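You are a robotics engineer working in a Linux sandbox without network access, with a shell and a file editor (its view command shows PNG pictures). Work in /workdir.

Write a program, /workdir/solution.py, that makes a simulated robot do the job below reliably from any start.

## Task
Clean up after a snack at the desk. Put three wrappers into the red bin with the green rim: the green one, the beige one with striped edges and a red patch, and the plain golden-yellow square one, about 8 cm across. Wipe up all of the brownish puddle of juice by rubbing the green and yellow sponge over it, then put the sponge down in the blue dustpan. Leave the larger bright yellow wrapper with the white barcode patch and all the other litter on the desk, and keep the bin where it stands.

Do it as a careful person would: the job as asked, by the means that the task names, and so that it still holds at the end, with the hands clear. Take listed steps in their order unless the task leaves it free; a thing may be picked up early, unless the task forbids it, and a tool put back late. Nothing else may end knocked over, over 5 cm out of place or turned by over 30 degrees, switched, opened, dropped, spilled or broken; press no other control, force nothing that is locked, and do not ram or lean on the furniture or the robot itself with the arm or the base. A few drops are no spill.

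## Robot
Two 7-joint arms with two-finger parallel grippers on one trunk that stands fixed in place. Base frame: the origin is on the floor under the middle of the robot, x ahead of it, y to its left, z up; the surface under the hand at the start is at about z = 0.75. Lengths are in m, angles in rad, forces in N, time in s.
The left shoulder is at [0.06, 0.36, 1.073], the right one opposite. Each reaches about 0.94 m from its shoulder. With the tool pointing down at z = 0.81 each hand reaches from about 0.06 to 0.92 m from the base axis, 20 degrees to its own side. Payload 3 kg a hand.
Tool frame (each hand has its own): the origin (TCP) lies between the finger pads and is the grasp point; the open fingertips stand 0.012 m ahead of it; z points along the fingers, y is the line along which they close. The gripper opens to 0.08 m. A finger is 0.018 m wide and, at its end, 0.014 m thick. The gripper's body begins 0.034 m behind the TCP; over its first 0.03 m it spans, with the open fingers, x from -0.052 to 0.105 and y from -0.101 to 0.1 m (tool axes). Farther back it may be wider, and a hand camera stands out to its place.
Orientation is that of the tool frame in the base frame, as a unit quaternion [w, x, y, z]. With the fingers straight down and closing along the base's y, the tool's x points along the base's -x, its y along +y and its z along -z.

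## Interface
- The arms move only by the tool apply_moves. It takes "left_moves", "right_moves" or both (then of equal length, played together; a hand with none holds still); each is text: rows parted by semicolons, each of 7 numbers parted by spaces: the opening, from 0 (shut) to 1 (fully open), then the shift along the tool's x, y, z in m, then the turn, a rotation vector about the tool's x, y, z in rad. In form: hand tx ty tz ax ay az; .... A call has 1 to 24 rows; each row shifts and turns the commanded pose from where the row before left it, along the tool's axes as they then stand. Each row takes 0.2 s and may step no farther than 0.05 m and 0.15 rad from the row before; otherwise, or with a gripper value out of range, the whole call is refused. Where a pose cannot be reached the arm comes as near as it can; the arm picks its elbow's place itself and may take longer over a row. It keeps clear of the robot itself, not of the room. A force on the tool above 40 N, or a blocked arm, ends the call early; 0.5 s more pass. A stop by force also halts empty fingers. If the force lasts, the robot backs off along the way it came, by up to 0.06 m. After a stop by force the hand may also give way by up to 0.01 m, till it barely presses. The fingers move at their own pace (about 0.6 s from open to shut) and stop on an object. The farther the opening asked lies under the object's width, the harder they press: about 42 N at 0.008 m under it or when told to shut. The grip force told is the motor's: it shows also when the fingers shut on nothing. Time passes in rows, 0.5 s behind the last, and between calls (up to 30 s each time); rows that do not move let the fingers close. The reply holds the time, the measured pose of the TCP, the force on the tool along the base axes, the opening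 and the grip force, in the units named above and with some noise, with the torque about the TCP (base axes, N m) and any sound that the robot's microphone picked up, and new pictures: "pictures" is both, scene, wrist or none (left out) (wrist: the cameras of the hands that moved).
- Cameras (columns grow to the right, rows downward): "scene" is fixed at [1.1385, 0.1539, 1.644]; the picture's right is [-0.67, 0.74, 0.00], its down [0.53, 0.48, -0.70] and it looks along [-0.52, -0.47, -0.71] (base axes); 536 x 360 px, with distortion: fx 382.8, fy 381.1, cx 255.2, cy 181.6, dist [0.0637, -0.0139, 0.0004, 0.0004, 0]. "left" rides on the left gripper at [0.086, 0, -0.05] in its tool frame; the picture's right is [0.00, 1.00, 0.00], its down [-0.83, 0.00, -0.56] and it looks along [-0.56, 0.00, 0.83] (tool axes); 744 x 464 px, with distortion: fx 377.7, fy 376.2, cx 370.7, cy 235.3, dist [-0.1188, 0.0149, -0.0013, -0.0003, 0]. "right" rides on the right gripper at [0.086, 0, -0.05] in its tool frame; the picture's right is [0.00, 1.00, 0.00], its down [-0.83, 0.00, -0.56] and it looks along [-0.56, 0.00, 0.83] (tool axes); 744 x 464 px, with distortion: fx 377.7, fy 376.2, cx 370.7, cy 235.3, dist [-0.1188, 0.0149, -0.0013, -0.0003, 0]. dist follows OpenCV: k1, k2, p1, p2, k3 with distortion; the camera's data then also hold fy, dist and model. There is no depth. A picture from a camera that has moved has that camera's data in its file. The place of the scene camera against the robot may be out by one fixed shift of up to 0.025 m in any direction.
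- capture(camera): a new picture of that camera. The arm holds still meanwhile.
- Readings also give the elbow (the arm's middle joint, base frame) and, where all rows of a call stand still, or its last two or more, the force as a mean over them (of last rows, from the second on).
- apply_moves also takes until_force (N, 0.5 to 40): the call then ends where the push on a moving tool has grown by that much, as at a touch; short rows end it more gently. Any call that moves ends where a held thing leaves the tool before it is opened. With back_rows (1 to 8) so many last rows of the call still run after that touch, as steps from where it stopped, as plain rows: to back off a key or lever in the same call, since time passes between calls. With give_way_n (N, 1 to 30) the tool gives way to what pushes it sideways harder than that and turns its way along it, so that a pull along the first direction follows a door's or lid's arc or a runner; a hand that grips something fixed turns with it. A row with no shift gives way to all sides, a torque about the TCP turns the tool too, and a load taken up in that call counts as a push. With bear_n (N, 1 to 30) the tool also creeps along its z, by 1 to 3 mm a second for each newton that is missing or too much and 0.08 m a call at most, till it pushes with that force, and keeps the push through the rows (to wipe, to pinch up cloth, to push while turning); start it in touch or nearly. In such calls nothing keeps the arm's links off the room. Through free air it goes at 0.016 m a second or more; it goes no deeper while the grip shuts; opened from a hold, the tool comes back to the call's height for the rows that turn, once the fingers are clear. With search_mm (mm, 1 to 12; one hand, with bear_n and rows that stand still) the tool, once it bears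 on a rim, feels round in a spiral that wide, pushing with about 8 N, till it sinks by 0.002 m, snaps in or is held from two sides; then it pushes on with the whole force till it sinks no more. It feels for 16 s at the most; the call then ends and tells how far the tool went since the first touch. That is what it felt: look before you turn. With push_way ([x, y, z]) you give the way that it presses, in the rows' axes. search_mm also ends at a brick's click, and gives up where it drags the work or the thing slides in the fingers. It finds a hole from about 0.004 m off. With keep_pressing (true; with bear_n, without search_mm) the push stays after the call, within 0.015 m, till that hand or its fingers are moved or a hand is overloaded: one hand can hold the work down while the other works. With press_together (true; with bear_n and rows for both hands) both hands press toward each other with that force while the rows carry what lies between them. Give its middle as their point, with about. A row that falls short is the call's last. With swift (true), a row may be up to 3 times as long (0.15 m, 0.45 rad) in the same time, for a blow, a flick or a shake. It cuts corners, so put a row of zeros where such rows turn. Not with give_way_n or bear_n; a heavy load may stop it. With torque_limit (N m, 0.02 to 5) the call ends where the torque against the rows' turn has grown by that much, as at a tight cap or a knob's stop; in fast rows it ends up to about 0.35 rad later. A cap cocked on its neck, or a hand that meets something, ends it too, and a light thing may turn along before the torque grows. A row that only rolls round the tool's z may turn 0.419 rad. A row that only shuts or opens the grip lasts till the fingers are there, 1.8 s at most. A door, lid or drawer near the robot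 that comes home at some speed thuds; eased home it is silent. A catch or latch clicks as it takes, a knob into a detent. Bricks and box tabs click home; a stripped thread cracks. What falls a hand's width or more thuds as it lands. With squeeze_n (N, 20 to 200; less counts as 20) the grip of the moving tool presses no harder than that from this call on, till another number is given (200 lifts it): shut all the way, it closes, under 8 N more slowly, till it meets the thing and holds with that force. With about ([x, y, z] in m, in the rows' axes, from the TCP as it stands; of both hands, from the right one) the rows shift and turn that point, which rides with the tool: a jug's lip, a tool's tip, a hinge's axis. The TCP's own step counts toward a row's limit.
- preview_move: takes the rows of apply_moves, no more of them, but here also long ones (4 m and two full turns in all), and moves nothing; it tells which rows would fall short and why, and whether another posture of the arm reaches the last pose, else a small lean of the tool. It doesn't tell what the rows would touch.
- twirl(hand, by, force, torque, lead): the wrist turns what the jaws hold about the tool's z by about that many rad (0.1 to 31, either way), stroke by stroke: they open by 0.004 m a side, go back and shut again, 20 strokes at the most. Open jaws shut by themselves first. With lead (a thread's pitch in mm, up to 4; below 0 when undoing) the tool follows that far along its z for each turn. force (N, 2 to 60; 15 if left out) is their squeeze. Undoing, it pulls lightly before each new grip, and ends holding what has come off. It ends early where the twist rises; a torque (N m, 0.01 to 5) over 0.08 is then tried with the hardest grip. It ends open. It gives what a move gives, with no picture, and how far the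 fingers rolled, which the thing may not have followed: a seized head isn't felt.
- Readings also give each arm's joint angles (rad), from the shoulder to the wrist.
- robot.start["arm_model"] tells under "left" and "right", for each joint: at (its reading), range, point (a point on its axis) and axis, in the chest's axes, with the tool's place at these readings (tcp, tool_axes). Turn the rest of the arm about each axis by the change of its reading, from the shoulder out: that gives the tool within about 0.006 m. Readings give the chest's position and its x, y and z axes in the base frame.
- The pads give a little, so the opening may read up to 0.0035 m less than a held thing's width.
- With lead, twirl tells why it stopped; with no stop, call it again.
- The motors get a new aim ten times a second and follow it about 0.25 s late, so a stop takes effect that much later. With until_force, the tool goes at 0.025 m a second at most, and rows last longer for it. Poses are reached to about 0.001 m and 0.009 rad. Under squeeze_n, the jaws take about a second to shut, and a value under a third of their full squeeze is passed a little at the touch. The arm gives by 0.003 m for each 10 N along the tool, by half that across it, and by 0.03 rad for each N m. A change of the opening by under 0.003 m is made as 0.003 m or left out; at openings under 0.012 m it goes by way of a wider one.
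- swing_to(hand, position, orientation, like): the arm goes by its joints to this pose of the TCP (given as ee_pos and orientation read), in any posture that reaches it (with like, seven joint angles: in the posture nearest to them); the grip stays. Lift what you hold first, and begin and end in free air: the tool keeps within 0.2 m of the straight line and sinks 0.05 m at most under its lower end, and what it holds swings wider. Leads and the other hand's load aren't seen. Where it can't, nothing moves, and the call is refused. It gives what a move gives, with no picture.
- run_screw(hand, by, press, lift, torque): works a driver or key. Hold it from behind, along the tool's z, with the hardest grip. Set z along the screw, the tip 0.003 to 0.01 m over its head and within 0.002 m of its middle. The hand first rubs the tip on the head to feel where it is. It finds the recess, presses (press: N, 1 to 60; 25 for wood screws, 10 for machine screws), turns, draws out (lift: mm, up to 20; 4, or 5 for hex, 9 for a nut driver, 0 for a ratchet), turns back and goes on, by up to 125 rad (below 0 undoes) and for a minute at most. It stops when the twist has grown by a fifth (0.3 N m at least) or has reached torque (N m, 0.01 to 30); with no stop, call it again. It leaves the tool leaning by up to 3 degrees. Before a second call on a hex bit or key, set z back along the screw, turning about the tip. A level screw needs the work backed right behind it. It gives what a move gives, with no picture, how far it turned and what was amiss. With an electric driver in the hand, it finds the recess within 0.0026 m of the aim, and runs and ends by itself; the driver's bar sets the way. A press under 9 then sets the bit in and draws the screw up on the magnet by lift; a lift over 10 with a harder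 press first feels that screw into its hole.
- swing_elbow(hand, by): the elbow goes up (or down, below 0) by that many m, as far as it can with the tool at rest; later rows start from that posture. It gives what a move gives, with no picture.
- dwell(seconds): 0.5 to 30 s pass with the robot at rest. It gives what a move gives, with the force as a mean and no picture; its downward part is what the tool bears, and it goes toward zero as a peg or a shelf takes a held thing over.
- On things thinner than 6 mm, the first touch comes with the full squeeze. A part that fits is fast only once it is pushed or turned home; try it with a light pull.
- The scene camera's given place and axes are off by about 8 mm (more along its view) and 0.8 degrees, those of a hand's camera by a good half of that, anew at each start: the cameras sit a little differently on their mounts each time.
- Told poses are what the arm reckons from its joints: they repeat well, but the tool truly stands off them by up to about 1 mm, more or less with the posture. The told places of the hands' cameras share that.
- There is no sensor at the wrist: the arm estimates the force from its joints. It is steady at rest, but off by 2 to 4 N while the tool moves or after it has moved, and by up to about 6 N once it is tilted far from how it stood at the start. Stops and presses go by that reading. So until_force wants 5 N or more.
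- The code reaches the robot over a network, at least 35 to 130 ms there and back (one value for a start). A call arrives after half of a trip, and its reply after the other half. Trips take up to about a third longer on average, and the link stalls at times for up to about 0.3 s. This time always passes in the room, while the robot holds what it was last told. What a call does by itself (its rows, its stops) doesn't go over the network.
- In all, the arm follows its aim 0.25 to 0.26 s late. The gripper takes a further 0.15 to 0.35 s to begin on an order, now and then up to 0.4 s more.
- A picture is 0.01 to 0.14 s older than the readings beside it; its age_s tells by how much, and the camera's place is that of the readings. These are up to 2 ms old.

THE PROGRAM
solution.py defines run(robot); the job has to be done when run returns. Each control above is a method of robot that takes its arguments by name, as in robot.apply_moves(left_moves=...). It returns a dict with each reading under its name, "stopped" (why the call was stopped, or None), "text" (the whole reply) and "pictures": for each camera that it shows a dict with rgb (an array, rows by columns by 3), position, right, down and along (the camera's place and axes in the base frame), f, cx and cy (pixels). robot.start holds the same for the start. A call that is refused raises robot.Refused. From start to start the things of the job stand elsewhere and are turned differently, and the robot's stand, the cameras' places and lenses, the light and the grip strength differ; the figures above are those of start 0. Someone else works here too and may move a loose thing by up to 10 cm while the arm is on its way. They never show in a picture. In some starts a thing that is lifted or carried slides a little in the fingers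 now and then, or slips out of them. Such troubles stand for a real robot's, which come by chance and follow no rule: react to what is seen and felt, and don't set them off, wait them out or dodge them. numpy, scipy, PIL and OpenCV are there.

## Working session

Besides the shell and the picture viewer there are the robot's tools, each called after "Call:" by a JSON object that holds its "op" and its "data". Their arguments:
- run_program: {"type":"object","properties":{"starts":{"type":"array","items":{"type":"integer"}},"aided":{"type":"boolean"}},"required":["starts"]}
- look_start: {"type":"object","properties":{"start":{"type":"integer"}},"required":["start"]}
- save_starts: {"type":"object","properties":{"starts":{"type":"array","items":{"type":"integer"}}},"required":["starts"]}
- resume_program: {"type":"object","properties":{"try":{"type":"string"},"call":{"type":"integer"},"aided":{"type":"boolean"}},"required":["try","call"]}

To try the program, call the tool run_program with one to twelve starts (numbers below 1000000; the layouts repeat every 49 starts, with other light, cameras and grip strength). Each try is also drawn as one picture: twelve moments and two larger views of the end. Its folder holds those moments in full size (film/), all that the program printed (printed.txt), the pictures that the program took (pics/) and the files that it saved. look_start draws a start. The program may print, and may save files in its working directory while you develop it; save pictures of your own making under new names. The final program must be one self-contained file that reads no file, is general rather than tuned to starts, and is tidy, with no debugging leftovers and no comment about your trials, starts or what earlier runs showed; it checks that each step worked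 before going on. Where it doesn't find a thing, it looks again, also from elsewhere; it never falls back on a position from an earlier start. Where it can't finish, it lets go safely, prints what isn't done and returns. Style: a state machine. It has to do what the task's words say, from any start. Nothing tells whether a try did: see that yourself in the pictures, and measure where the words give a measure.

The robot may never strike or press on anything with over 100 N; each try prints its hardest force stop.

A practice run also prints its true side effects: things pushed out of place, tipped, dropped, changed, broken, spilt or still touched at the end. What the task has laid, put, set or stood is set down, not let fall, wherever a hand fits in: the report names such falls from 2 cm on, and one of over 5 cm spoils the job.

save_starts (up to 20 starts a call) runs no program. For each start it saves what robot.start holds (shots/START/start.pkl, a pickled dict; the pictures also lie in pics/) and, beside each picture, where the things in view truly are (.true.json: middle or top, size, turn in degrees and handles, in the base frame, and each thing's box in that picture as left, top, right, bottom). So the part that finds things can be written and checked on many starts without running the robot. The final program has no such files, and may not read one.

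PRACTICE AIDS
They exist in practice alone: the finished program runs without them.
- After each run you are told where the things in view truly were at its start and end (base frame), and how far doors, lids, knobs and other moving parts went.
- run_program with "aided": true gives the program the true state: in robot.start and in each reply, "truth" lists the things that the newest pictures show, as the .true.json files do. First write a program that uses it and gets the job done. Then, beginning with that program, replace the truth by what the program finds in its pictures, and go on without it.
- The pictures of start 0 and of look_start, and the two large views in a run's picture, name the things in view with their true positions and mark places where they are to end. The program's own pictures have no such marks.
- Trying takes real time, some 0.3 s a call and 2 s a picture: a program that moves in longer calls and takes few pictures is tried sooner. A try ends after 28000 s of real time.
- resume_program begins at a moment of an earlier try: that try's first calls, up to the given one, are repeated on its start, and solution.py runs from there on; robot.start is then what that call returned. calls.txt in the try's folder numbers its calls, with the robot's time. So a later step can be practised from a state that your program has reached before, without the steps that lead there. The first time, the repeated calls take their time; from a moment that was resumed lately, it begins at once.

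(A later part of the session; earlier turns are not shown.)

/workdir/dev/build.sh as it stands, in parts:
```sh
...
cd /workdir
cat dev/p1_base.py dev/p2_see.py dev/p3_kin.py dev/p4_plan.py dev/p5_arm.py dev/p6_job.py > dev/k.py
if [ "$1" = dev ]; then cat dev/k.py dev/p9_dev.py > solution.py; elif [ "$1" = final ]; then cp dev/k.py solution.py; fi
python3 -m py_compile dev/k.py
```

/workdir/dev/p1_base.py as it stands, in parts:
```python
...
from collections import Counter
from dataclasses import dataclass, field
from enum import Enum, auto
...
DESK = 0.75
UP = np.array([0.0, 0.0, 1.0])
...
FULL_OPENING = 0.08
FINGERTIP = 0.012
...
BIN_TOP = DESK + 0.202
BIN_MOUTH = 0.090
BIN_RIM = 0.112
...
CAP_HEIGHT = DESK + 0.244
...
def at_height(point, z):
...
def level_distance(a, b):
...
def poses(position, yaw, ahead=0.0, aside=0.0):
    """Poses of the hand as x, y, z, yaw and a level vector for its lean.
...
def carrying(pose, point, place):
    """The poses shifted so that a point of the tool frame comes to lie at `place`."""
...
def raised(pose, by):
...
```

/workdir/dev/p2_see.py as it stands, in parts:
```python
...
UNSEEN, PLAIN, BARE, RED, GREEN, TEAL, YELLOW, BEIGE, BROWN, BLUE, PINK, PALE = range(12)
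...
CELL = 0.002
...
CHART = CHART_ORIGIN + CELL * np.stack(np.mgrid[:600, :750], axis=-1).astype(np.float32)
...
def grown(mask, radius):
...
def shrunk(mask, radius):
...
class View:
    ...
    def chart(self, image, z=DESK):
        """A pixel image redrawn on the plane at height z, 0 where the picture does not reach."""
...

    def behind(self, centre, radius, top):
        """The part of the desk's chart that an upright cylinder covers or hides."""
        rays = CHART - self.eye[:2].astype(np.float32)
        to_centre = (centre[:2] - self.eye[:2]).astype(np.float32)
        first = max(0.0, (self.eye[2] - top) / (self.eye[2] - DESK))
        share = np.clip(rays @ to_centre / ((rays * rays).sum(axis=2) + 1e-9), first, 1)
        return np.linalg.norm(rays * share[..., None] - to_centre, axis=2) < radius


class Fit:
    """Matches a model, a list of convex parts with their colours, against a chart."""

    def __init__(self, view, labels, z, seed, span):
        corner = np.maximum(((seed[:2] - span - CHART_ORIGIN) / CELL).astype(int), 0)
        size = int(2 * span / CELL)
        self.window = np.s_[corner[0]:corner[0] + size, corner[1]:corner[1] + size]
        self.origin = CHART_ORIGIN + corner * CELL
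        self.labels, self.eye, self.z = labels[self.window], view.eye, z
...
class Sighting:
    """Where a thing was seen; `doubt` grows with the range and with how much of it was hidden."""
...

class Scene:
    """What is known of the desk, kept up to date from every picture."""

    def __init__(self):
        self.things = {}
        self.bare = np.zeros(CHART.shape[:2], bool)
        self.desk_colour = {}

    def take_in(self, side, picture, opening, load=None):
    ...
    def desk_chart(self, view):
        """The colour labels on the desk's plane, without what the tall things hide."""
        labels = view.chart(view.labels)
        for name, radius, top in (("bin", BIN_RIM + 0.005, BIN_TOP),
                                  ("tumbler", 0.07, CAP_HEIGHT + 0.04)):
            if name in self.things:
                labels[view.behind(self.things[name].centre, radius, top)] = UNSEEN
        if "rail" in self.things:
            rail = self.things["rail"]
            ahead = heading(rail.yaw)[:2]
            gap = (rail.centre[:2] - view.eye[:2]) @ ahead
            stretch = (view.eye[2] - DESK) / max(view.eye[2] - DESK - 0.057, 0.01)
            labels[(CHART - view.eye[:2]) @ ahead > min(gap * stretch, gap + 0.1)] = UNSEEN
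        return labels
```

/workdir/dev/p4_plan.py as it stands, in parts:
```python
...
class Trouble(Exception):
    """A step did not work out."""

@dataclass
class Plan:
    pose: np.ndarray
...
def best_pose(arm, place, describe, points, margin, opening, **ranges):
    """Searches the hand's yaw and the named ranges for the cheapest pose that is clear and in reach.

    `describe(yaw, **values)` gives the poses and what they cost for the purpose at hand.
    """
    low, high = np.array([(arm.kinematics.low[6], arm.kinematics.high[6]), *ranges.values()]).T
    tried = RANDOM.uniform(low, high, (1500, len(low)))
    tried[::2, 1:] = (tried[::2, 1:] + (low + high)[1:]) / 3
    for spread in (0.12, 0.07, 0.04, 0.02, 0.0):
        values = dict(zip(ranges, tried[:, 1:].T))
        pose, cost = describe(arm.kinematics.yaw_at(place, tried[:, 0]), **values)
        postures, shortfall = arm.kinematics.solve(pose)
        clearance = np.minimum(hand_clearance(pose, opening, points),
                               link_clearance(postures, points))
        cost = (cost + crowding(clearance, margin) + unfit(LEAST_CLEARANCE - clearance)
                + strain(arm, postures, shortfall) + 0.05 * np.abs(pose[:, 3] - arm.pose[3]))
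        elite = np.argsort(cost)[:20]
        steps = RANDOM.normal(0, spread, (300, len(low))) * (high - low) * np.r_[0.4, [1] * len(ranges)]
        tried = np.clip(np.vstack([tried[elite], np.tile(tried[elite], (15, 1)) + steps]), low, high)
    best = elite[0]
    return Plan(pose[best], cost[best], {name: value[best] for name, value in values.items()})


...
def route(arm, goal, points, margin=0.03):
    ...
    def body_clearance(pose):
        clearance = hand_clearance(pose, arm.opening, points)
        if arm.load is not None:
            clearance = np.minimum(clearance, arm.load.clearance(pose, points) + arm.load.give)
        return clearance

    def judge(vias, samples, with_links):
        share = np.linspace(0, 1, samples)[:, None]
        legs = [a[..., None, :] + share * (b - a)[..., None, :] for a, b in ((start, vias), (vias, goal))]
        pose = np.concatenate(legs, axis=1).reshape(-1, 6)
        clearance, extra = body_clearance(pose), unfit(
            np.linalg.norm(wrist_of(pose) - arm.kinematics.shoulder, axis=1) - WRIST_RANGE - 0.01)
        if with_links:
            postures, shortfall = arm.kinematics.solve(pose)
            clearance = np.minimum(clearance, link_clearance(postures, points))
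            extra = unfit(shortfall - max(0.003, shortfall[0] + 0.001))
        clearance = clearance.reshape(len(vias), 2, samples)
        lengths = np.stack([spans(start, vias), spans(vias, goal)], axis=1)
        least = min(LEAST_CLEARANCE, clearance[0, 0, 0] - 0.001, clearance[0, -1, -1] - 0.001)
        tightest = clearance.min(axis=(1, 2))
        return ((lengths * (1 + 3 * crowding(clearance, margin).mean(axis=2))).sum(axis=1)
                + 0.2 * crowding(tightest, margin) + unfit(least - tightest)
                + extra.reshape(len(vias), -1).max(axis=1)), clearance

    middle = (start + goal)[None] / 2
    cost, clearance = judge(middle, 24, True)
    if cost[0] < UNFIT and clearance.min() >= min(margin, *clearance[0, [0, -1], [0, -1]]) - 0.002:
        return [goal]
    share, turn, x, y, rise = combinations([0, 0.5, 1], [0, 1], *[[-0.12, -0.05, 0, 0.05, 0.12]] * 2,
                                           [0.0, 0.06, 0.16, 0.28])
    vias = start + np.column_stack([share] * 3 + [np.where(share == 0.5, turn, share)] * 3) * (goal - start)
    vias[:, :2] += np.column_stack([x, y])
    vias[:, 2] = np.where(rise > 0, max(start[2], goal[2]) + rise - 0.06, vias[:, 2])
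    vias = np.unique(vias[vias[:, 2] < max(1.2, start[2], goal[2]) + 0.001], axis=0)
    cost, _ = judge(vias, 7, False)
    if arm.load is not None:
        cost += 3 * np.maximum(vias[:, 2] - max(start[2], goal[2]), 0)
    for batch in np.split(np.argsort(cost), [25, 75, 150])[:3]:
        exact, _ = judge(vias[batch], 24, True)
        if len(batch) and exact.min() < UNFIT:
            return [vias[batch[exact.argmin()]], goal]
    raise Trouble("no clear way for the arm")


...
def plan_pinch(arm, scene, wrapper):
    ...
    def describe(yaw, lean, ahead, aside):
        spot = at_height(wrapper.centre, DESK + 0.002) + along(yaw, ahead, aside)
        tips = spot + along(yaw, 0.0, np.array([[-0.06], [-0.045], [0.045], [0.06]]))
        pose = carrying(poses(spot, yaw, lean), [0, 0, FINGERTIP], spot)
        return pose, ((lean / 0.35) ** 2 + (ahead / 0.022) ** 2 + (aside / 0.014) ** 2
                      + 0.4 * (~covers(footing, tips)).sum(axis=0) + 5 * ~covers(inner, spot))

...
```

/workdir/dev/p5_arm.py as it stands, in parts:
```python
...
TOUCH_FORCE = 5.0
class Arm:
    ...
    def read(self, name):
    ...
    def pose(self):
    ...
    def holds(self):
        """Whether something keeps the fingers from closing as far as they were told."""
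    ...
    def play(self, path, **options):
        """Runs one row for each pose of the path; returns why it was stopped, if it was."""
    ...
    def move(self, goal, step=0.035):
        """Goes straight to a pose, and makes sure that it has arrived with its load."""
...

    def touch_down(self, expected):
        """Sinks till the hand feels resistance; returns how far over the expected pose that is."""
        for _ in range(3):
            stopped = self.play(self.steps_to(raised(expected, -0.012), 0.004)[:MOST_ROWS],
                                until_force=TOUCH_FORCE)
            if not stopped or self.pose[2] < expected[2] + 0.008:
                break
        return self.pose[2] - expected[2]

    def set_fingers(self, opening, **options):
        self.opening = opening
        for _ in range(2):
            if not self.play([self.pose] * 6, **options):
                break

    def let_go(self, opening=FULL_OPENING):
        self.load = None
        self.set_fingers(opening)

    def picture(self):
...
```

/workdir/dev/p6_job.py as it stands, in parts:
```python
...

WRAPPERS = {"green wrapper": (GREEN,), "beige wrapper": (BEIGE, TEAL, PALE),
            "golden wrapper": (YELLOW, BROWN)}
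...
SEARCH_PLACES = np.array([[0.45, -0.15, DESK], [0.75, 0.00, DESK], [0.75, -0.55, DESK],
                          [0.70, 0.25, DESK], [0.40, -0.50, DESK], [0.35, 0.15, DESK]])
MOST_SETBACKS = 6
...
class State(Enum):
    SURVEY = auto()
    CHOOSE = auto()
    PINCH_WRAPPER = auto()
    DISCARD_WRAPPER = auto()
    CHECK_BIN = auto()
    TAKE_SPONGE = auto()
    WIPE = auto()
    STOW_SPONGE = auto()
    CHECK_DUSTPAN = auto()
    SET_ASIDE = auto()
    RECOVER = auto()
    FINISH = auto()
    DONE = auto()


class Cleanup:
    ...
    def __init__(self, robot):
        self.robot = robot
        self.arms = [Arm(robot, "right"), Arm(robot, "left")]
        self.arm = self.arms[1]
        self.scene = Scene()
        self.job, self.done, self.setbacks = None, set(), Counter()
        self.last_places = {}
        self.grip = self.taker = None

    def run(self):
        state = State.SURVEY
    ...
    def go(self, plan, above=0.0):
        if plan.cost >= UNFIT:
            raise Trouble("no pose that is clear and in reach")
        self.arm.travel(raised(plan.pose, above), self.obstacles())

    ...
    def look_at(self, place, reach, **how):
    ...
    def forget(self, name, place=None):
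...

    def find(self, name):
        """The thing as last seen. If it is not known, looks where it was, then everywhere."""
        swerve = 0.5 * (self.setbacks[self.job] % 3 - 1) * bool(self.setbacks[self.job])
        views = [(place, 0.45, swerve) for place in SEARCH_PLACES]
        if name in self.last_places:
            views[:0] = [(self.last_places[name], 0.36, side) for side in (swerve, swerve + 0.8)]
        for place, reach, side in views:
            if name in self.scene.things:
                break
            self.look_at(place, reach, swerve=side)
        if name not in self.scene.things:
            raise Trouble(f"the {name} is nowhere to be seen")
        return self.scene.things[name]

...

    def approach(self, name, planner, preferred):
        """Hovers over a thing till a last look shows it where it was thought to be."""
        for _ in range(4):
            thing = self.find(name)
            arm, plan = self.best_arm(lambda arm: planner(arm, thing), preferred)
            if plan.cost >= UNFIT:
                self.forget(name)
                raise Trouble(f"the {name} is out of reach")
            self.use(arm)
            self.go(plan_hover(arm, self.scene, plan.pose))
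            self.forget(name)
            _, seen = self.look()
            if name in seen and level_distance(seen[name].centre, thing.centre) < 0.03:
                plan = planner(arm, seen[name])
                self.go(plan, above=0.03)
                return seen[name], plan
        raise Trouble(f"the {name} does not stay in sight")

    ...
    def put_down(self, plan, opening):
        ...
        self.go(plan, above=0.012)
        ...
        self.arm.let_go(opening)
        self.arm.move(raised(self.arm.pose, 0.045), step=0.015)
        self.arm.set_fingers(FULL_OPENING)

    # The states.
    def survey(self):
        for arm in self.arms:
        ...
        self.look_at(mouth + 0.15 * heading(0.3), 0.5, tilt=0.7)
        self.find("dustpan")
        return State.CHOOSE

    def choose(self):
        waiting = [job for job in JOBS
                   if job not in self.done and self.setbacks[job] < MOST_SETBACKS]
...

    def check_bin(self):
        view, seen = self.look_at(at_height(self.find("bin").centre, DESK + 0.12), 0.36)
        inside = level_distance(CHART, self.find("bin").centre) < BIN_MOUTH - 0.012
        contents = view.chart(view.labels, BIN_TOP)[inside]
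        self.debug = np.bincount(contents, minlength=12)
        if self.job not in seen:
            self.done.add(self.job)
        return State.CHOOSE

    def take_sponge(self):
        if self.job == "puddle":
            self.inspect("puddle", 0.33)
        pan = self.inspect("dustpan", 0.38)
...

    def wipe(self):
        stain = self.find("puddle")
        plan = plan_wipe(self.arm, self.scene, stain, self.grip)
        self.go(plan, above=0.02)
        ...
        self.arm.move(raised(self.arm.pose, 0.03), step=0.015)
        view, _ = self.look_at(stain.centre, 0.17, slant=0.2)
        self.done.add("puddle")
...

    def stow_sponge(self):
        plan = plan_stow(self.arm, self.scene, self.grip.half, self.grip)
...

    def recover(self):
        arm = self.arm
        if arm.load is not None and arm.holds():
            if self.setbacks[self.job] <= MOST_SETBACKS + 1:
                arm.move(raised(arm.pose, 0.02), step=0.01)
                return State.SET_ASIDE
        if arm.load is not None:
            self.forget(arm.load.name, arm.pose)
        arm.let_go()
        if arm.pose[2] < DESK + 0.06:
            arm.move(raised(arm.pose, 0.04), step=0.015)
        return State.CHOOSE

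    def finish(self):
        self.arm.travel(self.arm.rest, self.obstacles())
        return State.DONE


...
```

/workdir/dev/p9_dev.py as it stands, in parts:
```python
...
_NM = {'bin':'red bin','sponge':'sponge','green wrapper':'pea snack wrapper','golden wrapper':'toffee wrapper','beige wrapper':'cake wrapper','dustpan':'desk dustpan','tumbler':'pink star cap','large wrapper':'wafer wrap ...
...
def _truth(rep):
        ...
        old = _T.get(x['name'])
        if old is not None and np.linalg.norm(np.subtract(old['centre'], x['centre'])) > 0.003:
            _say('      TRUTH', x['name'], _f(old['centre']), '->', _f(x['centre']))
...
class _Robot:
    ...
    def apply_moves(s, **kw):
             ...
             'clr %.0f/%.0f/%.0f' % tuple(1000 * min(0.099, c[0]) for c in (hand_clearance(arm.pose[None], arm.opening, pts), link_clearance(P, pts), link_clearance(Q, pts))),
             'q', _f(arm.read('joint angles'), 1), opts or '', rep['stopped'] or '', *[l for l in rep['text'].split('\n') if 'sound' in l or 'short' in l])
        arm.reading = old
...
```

View /workdir/view/a.png

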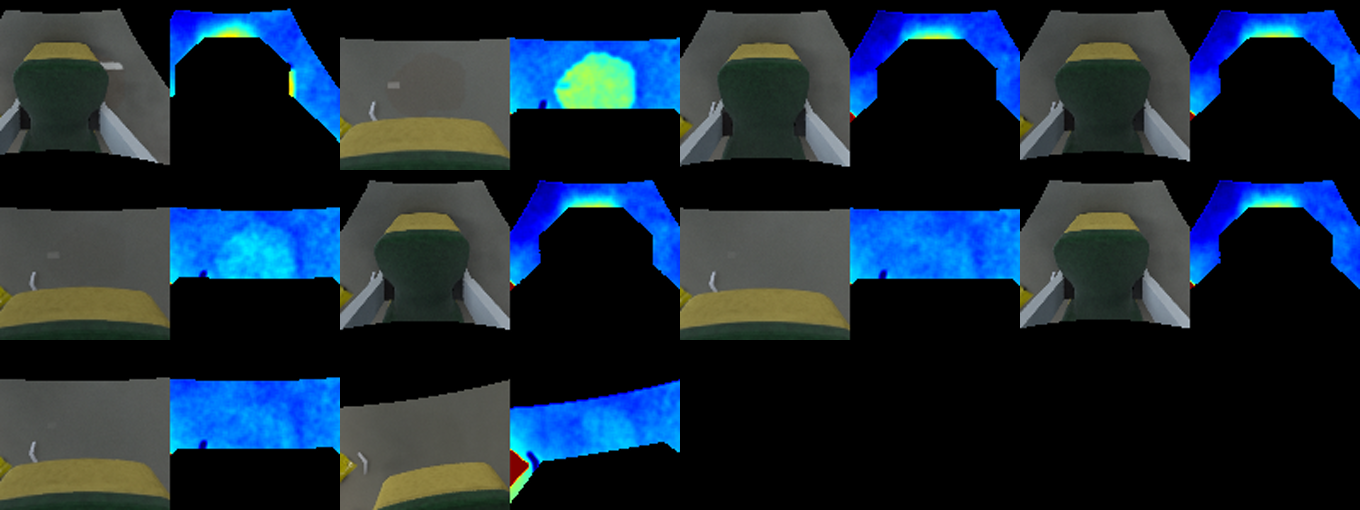

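```bash
cd /workdir; ls runs/016_start0/film; python3 - <<'E'
import cv2,numpy as np,glob
f=sorted(glob.glob('runs/016_start0/film/*'))
im=cv2.imread('runs/016_start0/film.png')[600:,640:].astype(np.float32)+1
rb=cv2.GaussianBlur(np.log(im[...,2]/im[...,0]),(0,0),2); rb-=np.median(rb[30:130,380:520])
h=cv2.applyColorMap(np.uint8(np.clip(rb*2000+100,0,255)),cv2.COLORMAP_JET)
cv2.imwrite('view/a.png',np.hstack([np.uint8(np.clip(im,0,255))[:220,250:],h[:220,250:]]))
E
```

```text
00_0s.png
01_13s.png
02_29s.png
03_49s.png
04_62s.png
05_75s.png
06_92s.png
07_105s.png
08_119s.png
09_148s.png
10_165s.png
11_177s.png
```

View /workdir/view/a.png

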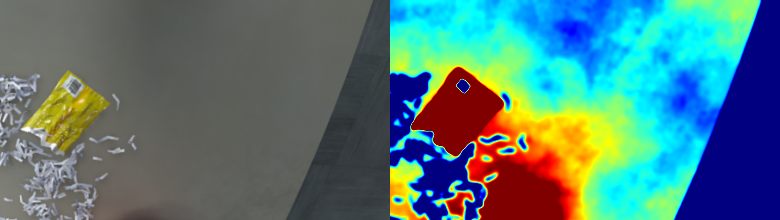

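```bash
cd /workdir; python3 - <<'E'
def sub(s,a,b):
    assert s.count(a)==1,(s.count(a),a); return s.replace(a,b)
def between(s,a,b,new):
    i=s.index(a); j=s.index(b,i); return s[:i]+new+s[j:]
s=open('dev/p2_see.py').read()
s=between(s,'    def behind(','class Fit:','''    def behind(self, centre, radius, bottom, top):
        """The part of the desk's chart that an upright cylinder covers or hides."""
        rays = CHART - self.eye[:2].astype(np.float32)
        to_centre = (centre[:2] - self.eye[:2]).astype(np.float32)
        first, last = ((self.eye[2] - z) / (self.eye[2] - DESK) for z in (top, bottom))
        share = np.clip(rays @ to_centre / ((rays * rays).sum(axis=2) + 1e-9), max(first, 0), last)
        return (np.linalg.norm(rays * share[..., None] - to_centre, axis=2) < radius) & (last > 0)


''')
s=between(s,'''        for name, radius, top in (("bin", BIN_RIM''','''        if "rail" in self.things:
            rail =''','''        for name, *cylinder in (("bin", 0.088, DESK, BIN_TOP), ("bin", 0.101, DESK + 0.08, BIN_TOP),
                                ("bin", BIN_RIM + 0.006, BIN_TOP - 0.035, BIN_TOP),
                                ("tumbler", 0.07, DESK, CAP_HEIGHT + 0.04)):
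            if name in self.things:
                labels[view.behind(self.things[name].centre, *cylinder)] = UNSEEN
''')
s=sub(s,'class Scene:','''def bin_contents(view, mouth):
    """The area of each colour that shows through the bin's mouth."""
    inside = level_distance(CHART, mouth) < BIN_MOUTH - 0.014
    return np.bincount(view.chart(view.labels, BIN_TOP)[inside], minlength=PALE + 1) * CELL ** 2


def juice_left(view, labels, stain):
    """Where a stain's place is still browner than the desk around it, and what was not in view."""
    visible = shrunk(labels != UNSEEN, 0.004)
    around = grown(stain.mask, 0.035) & ~grown(stain.mask, 0.012) & (labels == BARE)
    if not around.any():
        return np.zeros_like(visible), stain.mask
    brownness = cv2.blur(view.chart(np.log(view.rgb[..., 0] / view.rgb[..., 2])), (3, 3))
    film = (brownness > np.median(brownness[around]) + 0.04) & visible & grown(stain.mask, 0.012)
    return grown(shrunk(film, 0.004), 0.004), stain.mask & ~visible


class Scene:''')
open('dev/p2_see.py','w').write(s)

s=open('dev/p4_plan.py').read()
s=sub(s,"0.05 * np.abs(pose[:, 3] - arm.pose[3])","0.12 * np.abs(pose[:, 3] - arm.pose[3])")
s=sub(s,'''        pose = carrying(poses(spot, yaw, lean), [0, 0, FINGERTIP], spot)''','''        pose = carrying(poses(spot, yaw, lean), [0, 0, FINGERTIP],
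                        spot + 0.008 * np.abs(lean)[:, None] * UP)''')
s=sub(s,'''    if arm.load is not None:
        cost += 3 * np.maximum(vias[:, 2] - max(start[2], goal[2]), 0)
''','')
s=sub(s,'''                + extra.reshape(len(vias), -1).max(axis=1)), clearance''','''                + 3 * (arm.load is not None) * np.maximum(vias[:, 2] - max(start[2], goal[2]), 0)
                + extra.reshape(len(vias), -1).max(axis=1)), clearance''')
s=sub(s,"[0.0, 0.06, 0.16, 0.28])","[0.0, 0.06, 0.09, 0.16, 0.28])")
open('dev/p4_plan.py','w').write(s)

s=open('dev/p5_arm.py').read()
s=between(s,'    def touch_down(','    def let_go(','''    def touch_down(self, expected):
        """Sinks till the hand feels resistance; returns how far over the expected pose that is."""
        heights = np.r_[np.arange(0.05, 0.004, -0.005), np.arange(0.0035, -0.012, -0.0015)]
        for _ in range(3):
            path = [raised(expected, h) for h in heights if expected[2] + h < self.pose[2] - 0.0005]
            if not self.play(path, until_force=TOUCH_FORCE) or self.pose[2] < expected[2] + 0.003:
                break
        return self.pose[2] - expected[2]

    def set_fingers(self, opening, **options):
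        self.opening = opening
        for _ in range(3):
            before = self.read("gripper_width")
            stopped = self.play([self.pose] * 2, **options)
            width = self.read("gripper_width")
            if not stopped and min(abs(width - before), abs(width - opening)) < 0.005:
                break

''')
open('dev/p5_arm.py','w').write(s)

s=open('dev/p6_job.py').read()
s=sub(s,"    WIPE = auto()\n","    WIPE = auto()\n    CHECK_PUDDLE = auto()\n")
s=sub(s,"        self.last_places = {}\n","        self.last_places = {}\n        self.in_bin = np.zeros(PALE + 1)\n        self.surveyed = False\n")
s=between(s,'    def find(self, name):','    def approach(','''    def swerve(self):
        """After a setback, things are looked at from another side."""
        return (0.0, 0.6, -0.6)[self.setbacks[self.job] % 3]

    def search(self, name):
        """The thing as last seen. If it is not known, looks where it was, then everywhere."""
        views = [(place, 0.45, 0.0) for place in SEARCH_PLACES]
        if name in self.last_places:
            views[:0] = [(self.last_places[name], 0.36, side) for side in (0.0, -0.8)]
        for place, reach, side in views:
            if name not in self.scene.things:
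                with suppress(OutOfReach):
                    self.look_at(place, reach, swerve=self.swerve() + side)
        return self.scene.things.get(name)

    def find(self, name):
        if self.search(name) is None:
            raise Trouble(f"the {name} is nowhere to be seen")
        return self.scene.things[name]

    def inspect(self, name, reach):
        """A fresh, close sighting of a thing."""
        for side in (0.0, 0.6, -0.6):
            if name not in self.last_places:
                self.find(name)
            self.forget(name)
            _, seen = self.look_at(self.last_places[name], reach, swerve=self.swerve() + side)
            if name in seen and seen[name].whole:
                break
        return self.find(name)

''')
s=sub(s,'''            raise Trouble("no pose that is clear and in reach")''','''            raise OutOfReach("no pose is both clear and in reach")''')
s=sub(s,'''        self.arm.move(raised(self.arm.pose, 0.045), step=0.015)
        self.arm.set_fingers(FULL_OPENING)
''','''        self.arm.move(raised(self.arm.pose, 0.035), step=0.015)
        self.arm.opening = FULL_OPENING
''')
s=sub(s,'''        self.find("dustpan")
        return State.CHOOSE

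    def choose(self):
''','''        self.surveyed = True
        self.search("dustpan")
        return State.CHOOSE

    def choose(self):
        if not self.surveyed:
            return State.SURVEY if self.setbacks[None] < MOST_SETBACKS else State.FINISH
''')
s=between(s,'    def check_bin(self):','    def take_sponge','''    def check_bin(self):
        """The wrapper is in the bin if its colours show there, or if it is nowhere else."""
        view, _ = self.look_at(at_height(self.find("bin").centre, DESK + 0.12), 0.36)
        before, self.in_bin = self.in_bin, bin_contents(view, self.find("bin").centre)
        self.debug = np.round(self.in_bin * 1e4, 1)
        gain = (self.in_bin - before)[WRAPPERS[self.job]].sum()
        if self.job in self.scene.things or (gain < 0.0001 and self.search(self.job) is not None):
            raise Trouble(f"the {self.job} has landed beside the bin")
        self.done.add(self.job)
        return State.CHOOSE

''')
s=between(s,'WRAPPERS = {','JOBS =','''WRAPPERS = {"green wrapper": [GREEN], "beige wrapper": [BEIGE, TEAL, PALE],
            "golden wrapper": [YELLOW, BROWN]}
''')
s=between(s,'''        view, _ = self.look_at(stain.centre, 0.17''','    def stow_sponge','''        self.stain = stain
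        return State.CHECK_PUDDLE

    def check_puddle(self):
        stain = self.stain
        film, unseen = np.zeros_like(stain.mask), stain.mask
        for _ in range(3):
            view, _ = self.look_at(at_height(CHART[unseen].mean(axis=0), DESK), 0.19, slant=0.23)
            more_film, hidden = juice_left(view, self.scene.desk_chart(view), stain)
            film, unseen = film | more_film, unseen & hidden
            if unseen.sum() < 0.1 * stain.mask.sum():
                break
        else:
            raise Trouble("the puddle's place cannot be seen")
        self.debug = (film.sum(), unseen.sum(), stain.mask.sum())
        self.forget("puddle")
        if film.any():
            self.setbacks[self.job] += 1
            self.scene.things["puddle"] = Sighting(at_height(CHART[film].mean(axis=0), DESK), 0.0,
                                                   mask=film)
        else:
            self.done.add("puddle")
        return State.CHOOSE

''')
s=sub(s,"self.grip = self.taker = None","self.grip = self.taker = self.stain = None")
s=sub(s,'''        if self.job == "puddle":
            self.inspect("puddle", 0.33)''','''        if self.job == "puddle" and self.stain is None:
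            self.inspect("puddle", 0.33)''')
s=sub(s,'''        stain = self.find("puddle")
        plan = plan_wipe''','''        stain = self.stain = self.find("puddle")
        plan = plan_wipe''')
s=sub(s,"        self.stain = stain\n        return State.CHECK_PUDDLE","        return State.CHECK_PUDDLE")
s=between(s,'    def recover(self):','    def finish','''    def recover(self):
        arm = self.arm
        load = arm.load
        if load is not None and arm.holds() and self.setbacks[self.job] <= MOST_SETBACKS + 1:
            arm.move(raised(arm.pose, 0.02), step=0.01)
            return State.SET_ASIDE
        if load is not None:
            self.forget(load.name, arm.pose)
        arm.let_go()
        if arm.pose[2] < DESK + 0.06:
            arm.move(raised(arm.pose, 0.035), step=0.015)
        if load is not None and load.name in WRAPPERS:
            if level_distance(arm.pose, self.find("bin").centre) < 0.2:
                return State.CHECK_BIN
        return State.CHOOSE

''')
open('dev/p6_job.py','w').write(s)
s=open('dev/p4_plan.py').read()
s=sub(s,'''@dataclass
class Plan:''','''class OutOfReach(Trouble):
    """The arm has no clear pose or way to where it should go."""


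@dataclass
class Plan:''')
s=sub(s,'raise Trouble("no clear way for the arm")','raise OutOfReach("there is no clear way for the arm")')
open('dev/p4_plan.py','w').write(s)
s=open('dev/p1_base.py').read()
s=sub(s,"from dataclasses","from contextlib import suppress\nfrom dataclasses")
open('dev/p1_base.py','w').write(s)
s=open('dev/p9_dev.py').read()
s=sub(s,"rep['stopped'] or '', *[","(rep['stopped'] or '').replace('the force on the tool ','').split('(the read')[0].split('; the comm')[0].replace(' (%s hand)'%side,'').replace('changed by as much as was asked','touch'), *[")
s=sub(s,"        if old is not None and np.linalg.norm(","        held = _job and any(a.load is not None and _NM[a.load.name] == x['name'] for a in _job[0].arms)\n        if old is not None and not held and np.linalg.norm(")
open('dev/p9_dev.py','w').write(s)
E
dev/build.sh dev; python3 dev/evalsee.py | tail -9
```

```text
bin 47 [-2.  -1.1] [3.4 4.6]
rail 31 [-3.1  0.1] [7.  2.2]
dustpan 40 [-2.2 -0.4] [3.9 4.6]
sponge 32 [ 10.5 -10.3] [65.5 52.8]
green wrapper 37 [-4.3 -2.3] [4.5 3.8]
large wrapper 23 [-3.1  4.4] [3.2 3. ]
golden wrapper 16 [-1.9 -3.5] [7.  7.7]
beige wrapper 45 [-9.2  0.4] [11.8  9.8]
puddle 22 [4.3 2.4] [3.9 2.9]
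```

Call:
{"op": "run_program", "data": {"starts": [986,989,1001,1008,1000,988], "aided": true}}

```text
start 986: the program ran to its end; ended at 185 s after 75 calls; force stops 0; side effects: none; picture: runs/017_start986/film.png
truly, at the start (base frame, m): toffee wrapper middle [0.632, 0.319, 0.757], turned -129.0 degrees; red bin middle [0.93, 0.05, 0.849], turned -90.0 degrees; pea snack wrapper middle [0.757, 0.3, 0.755], turned 36.0 degrees; cake wrapper middle [0.916, 0.251, 0.754], turned -158.0 degrees; sponge middle [0.724, 0.124, 0.766]; desk dustpan middle [0.956, -0.268, 0.778], turned -89.0 degrees
truly, at the end (base frame, m): red bin middle [0.93, 0.05, 0.849], turned -90.0 degrees; sponge middle [0.926, -0.217, 0.769]; desk dustpan middle [0.956, -0.268, 0.778], turned -89.0 degrees
t=185 calls=75 cpu=18

start 989: the program ran to its end; ended at 175 s after 79 calls; force stops 2, the hardest at 54 N; side effects: none; picture: runs/017_start989/film.png
truly, at the start (base frame, m): toffee wrapper middle [0.348, -0.041, 0.757], turned 160.0 degrees; red bin middle [0.78, -0.25, 0.849], turned -90.0 degrees; pea snack wrapper middle [0.461, 0.022, 0.755], turned 69.0 degrees; cake wrapper middle [0.82, -0.023, 0.754], turned 101.0 degrees; sponge middle [0.61, -0.203, 0.766]; desk dustpan middle [0.858, -0.535, 0.778], turned 75.0 degrees
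truly, at the end (base frame, m): toffee wrapper middle [0.782, -0.265, 0.773]; red bin middle [0.78, -0.25, 0.849], turned -90.0 degrees; pea snack wrapper middle [0.759, -0.257, 0.759]; cake wrapper middle [0.794, -0.246, 0.763]; sponge middle [0.838, -0.587, 0.769], turned 45.0 degrees; desk dustpan middle [0.858, -0.535, 0.778], turned 75.0 degrees
t=175 calls=79 cpu=20

start 1001: the program ran to its end; ended at 319 s after 148 calls; force stops 5, the hardest at 55 N; side effects: red bin was pushed out of place; picture: runs/017_start1001/film.png
truly, at the start (base frame, m): toffee wrapper middle [0.43, 0.026, 0.757], turned 64.0 degrees; red bin middle [0.83, -0.262, 0.849], turned 86.0 degrees; pea snack wrapper middle [0.596, -0.05, 0.755], turned -132.0 degrees; cake wrapper middle [0.881, -0.072, 0.754], turned 180.0 degrees; sponge middle [0.598, -0.208, 0.766]; desk dustpan middle [0.851, -0.56, 0.778], turned 25.0 degrees
truly, at the end (base frame, m): toffee wrapper middle [0.859, -0.167, 0.76]; red bin middle [0.83, -0.361, 0.849], turned 85.0 degrees; pea snack wrapper middle [0.86, -0.352, 0.76]; cake wrapper middle [0.615, -0.073, 0.756]; sponge middle [0.805, -0.586, 0.769], turned 27.0 degrees; desk dustpan middle [0.851, -0.56, 0.778], turned 25.0 degrees
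DISCARD_WRAPPER: the arm was stopped: stopped in row 2 (right hand): the force on the tool passed its limit at 52 N (the readings are from after the stop); the commanded pose is now the measured one
DISCARD_WRAPPER: the arm was stopped: stopped in row 6 (right hand): the force on the tool passed its limit at 42 N (the readings are from after the stop); the commanded pose is now the measured one
DISCARD_WRAPPER: the arm was stopped: stopped in row 6 (right hand): the force on the tool passed its limit at 40 N (the readings are from after the stop); the commanded pose is now the measured one
DISCARD_WRAPPER: the arm was stopped: stopped in row 2 (right hand): the force on the tool passed its limit at 48 N (the readings are from after the stop); the commanded pose is now the measured one
DISCARD_WRAPPER: the arm was stopped: stopped in row 2 (right hand): the force on the tool passed its limit at 55 N (the readings are from after the stop); the commanded pose is now the measured one
RECOVER: the golden wrapper slipped out
Not done: the beige wrapper is not in the bin.
t=319 calls=148 cpu=32

start 1008: the program ran to its end; ended at 170 s after 74 calls; force stops 0; side effects: red bin was pushed out of place; picture: runs/017_start1008/film.png
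truly, at the start (base frame, m): toffee wrapper middle [0.329, -0.035, 0.757], turned 33.0 degrees; red bin middle [0.785, -0.234, 0.849], turned -86.0 degrees; pea snack wrapper middle [0.517, -0.045, 0.755], turned -138.0 degrees; cake wrapper middle [0.775, -0.002, 0.754], turned 54.0 degrees; sponge middle [0.569, -0.174, 0.766]; desk dustpan middle [0.867, -0.466, 0.778], turned 178.0 degrees; green bin ring middle [0.785, -0.234, 0.938], turned -86.0 degrees; wafer wrapper middle [0.47, -0.393, 0.756], turned -39.0 degrees
truly, at the end (base frame, m): toffee wrapper middle [0.843, -0.243, 0.773]; red bin middle [0.866, -0.25, 0.849], turned -32.0 degrees; pea snack wrapper middle [0.881, -0.246, 0.758]; cake wrapper middle [0.864, -0.245, 0.763]; sponge middle [0.914, -0.465, 0.769], turned 16.0 degrees; desk dustpan middle [0.867, -0.466, 0.778], turned 178.0 degrees
t=170 calls=74 cpu=18

start 1000: the program ran to its end; ended at 203 s after 88 calls; force stops 0; side effects: red bin was pushed out of place; picture: runs/017_start1000/film.png
truly, at the start (base frame, m): toffee wrapper middle [0.296, -0.034, 0.757], turned -114.0 degrees; red bin middle [0.747, -0.279, 0.849], turned 175.0 degrees; pea snack wrapper middle [0.502, -0.017, 0.755], turned 13.0 degrees; cake wrapper middle [0.832, -0.044, 0.754], turned -121.0 degrees; sponge middle [0.525, -0.227, 0.766]; desk dustpan middle [0.879, -0.613, 0.778], turned -149.0 degrees
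truly, at the end (base frame, m): red bin middle [0.822, -0.294, 0.849], turned -144.0 degrees; pea snack wrapper middle [0.787, -0.288, 0.758]; cake wrapper middle [0.814, -0.303, 0.763]; sponge middle [0.908, -0.571, 0.769], turned 5.0 degrees; desk dustpan middle [0.878, -0.609, 0.778], turned -149.0 degrees
t=203 calls=88 cpu=24

start 988: the program ran to its end; ended at 168 s after 74 calls; force stops 0; side effects: none; picture: runs/017_start988/film.png
truly, at the start (base frame, m): toffee wrapper middle [0.265, -0.085, 0.757], turned 43.0 degrees; red bin middle [0.68, -0.25, 0.849], turned -90.0 degrees; pea snack wrapper middle [0.472, -0.042, 0.755], turned -116.0 degrees; cake wrapper middle [0.662, -0.021, 0.754], turned -168.0 degrees; sponge middle [0.459, -0.233, 0.766]; desk dustpan middle [0.707, -0.633, 0.778], turned -13.0 degrees; green bin ring middle [0.68, -0.25, 0.938], turned -90.0 degrees; wafer wrapper middle [0.42, -0.393, 0.756], turned -39.0 degrees
truly, at the end (base frame, m): toffee wrapper middle [0.668, -0.24, 0.774]; red bin middle [0.68, -0.25, 0.849], turned -90.0 degrees; pea snack wrapper middle [0.695, -0.232, 0.758]; cake wrapper middle [0.681, -0.259, 0.761]; sponge middle [0.655, -0.617, 0.769]; desk dustpan middle [0.707, -0.633, 0.778], turned -13.0 degrees; green bin ring middle [0.68, -0.25, 0.938], turned -90.0 degrees
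t=168 calls=74 cpu=18
```

```bash
cd /workdir; ls; ls runs | tail -20; wc -l dev/p*.py; nproc; free -g
```

```text
dev
pics
runs
shots
solution.py
start0
view
010_start490
010_start491
010_start492
010_start493
010_start495
010_start496
010_start497
010_start498
010_start500
010_start502
010_start504
010_start506
015_start0
016_start0
017_start1000
017_start1001
017_start1008
017_start986
017_start988
017_start989
  118 dev/p1_base.py
  451 dev/p2_see.py
  158 dev/p3_kin.py
  333 dev/p4_plan.py
  104 dev/p5_arm.py
  337 dev/p6_job.py
   82 dev/p9_dev.py
 1583 total
2
               total        used        free      shared  buff/cache   available
Mem:               3           0           3           0           0           3
Swap:              0           0           0
```

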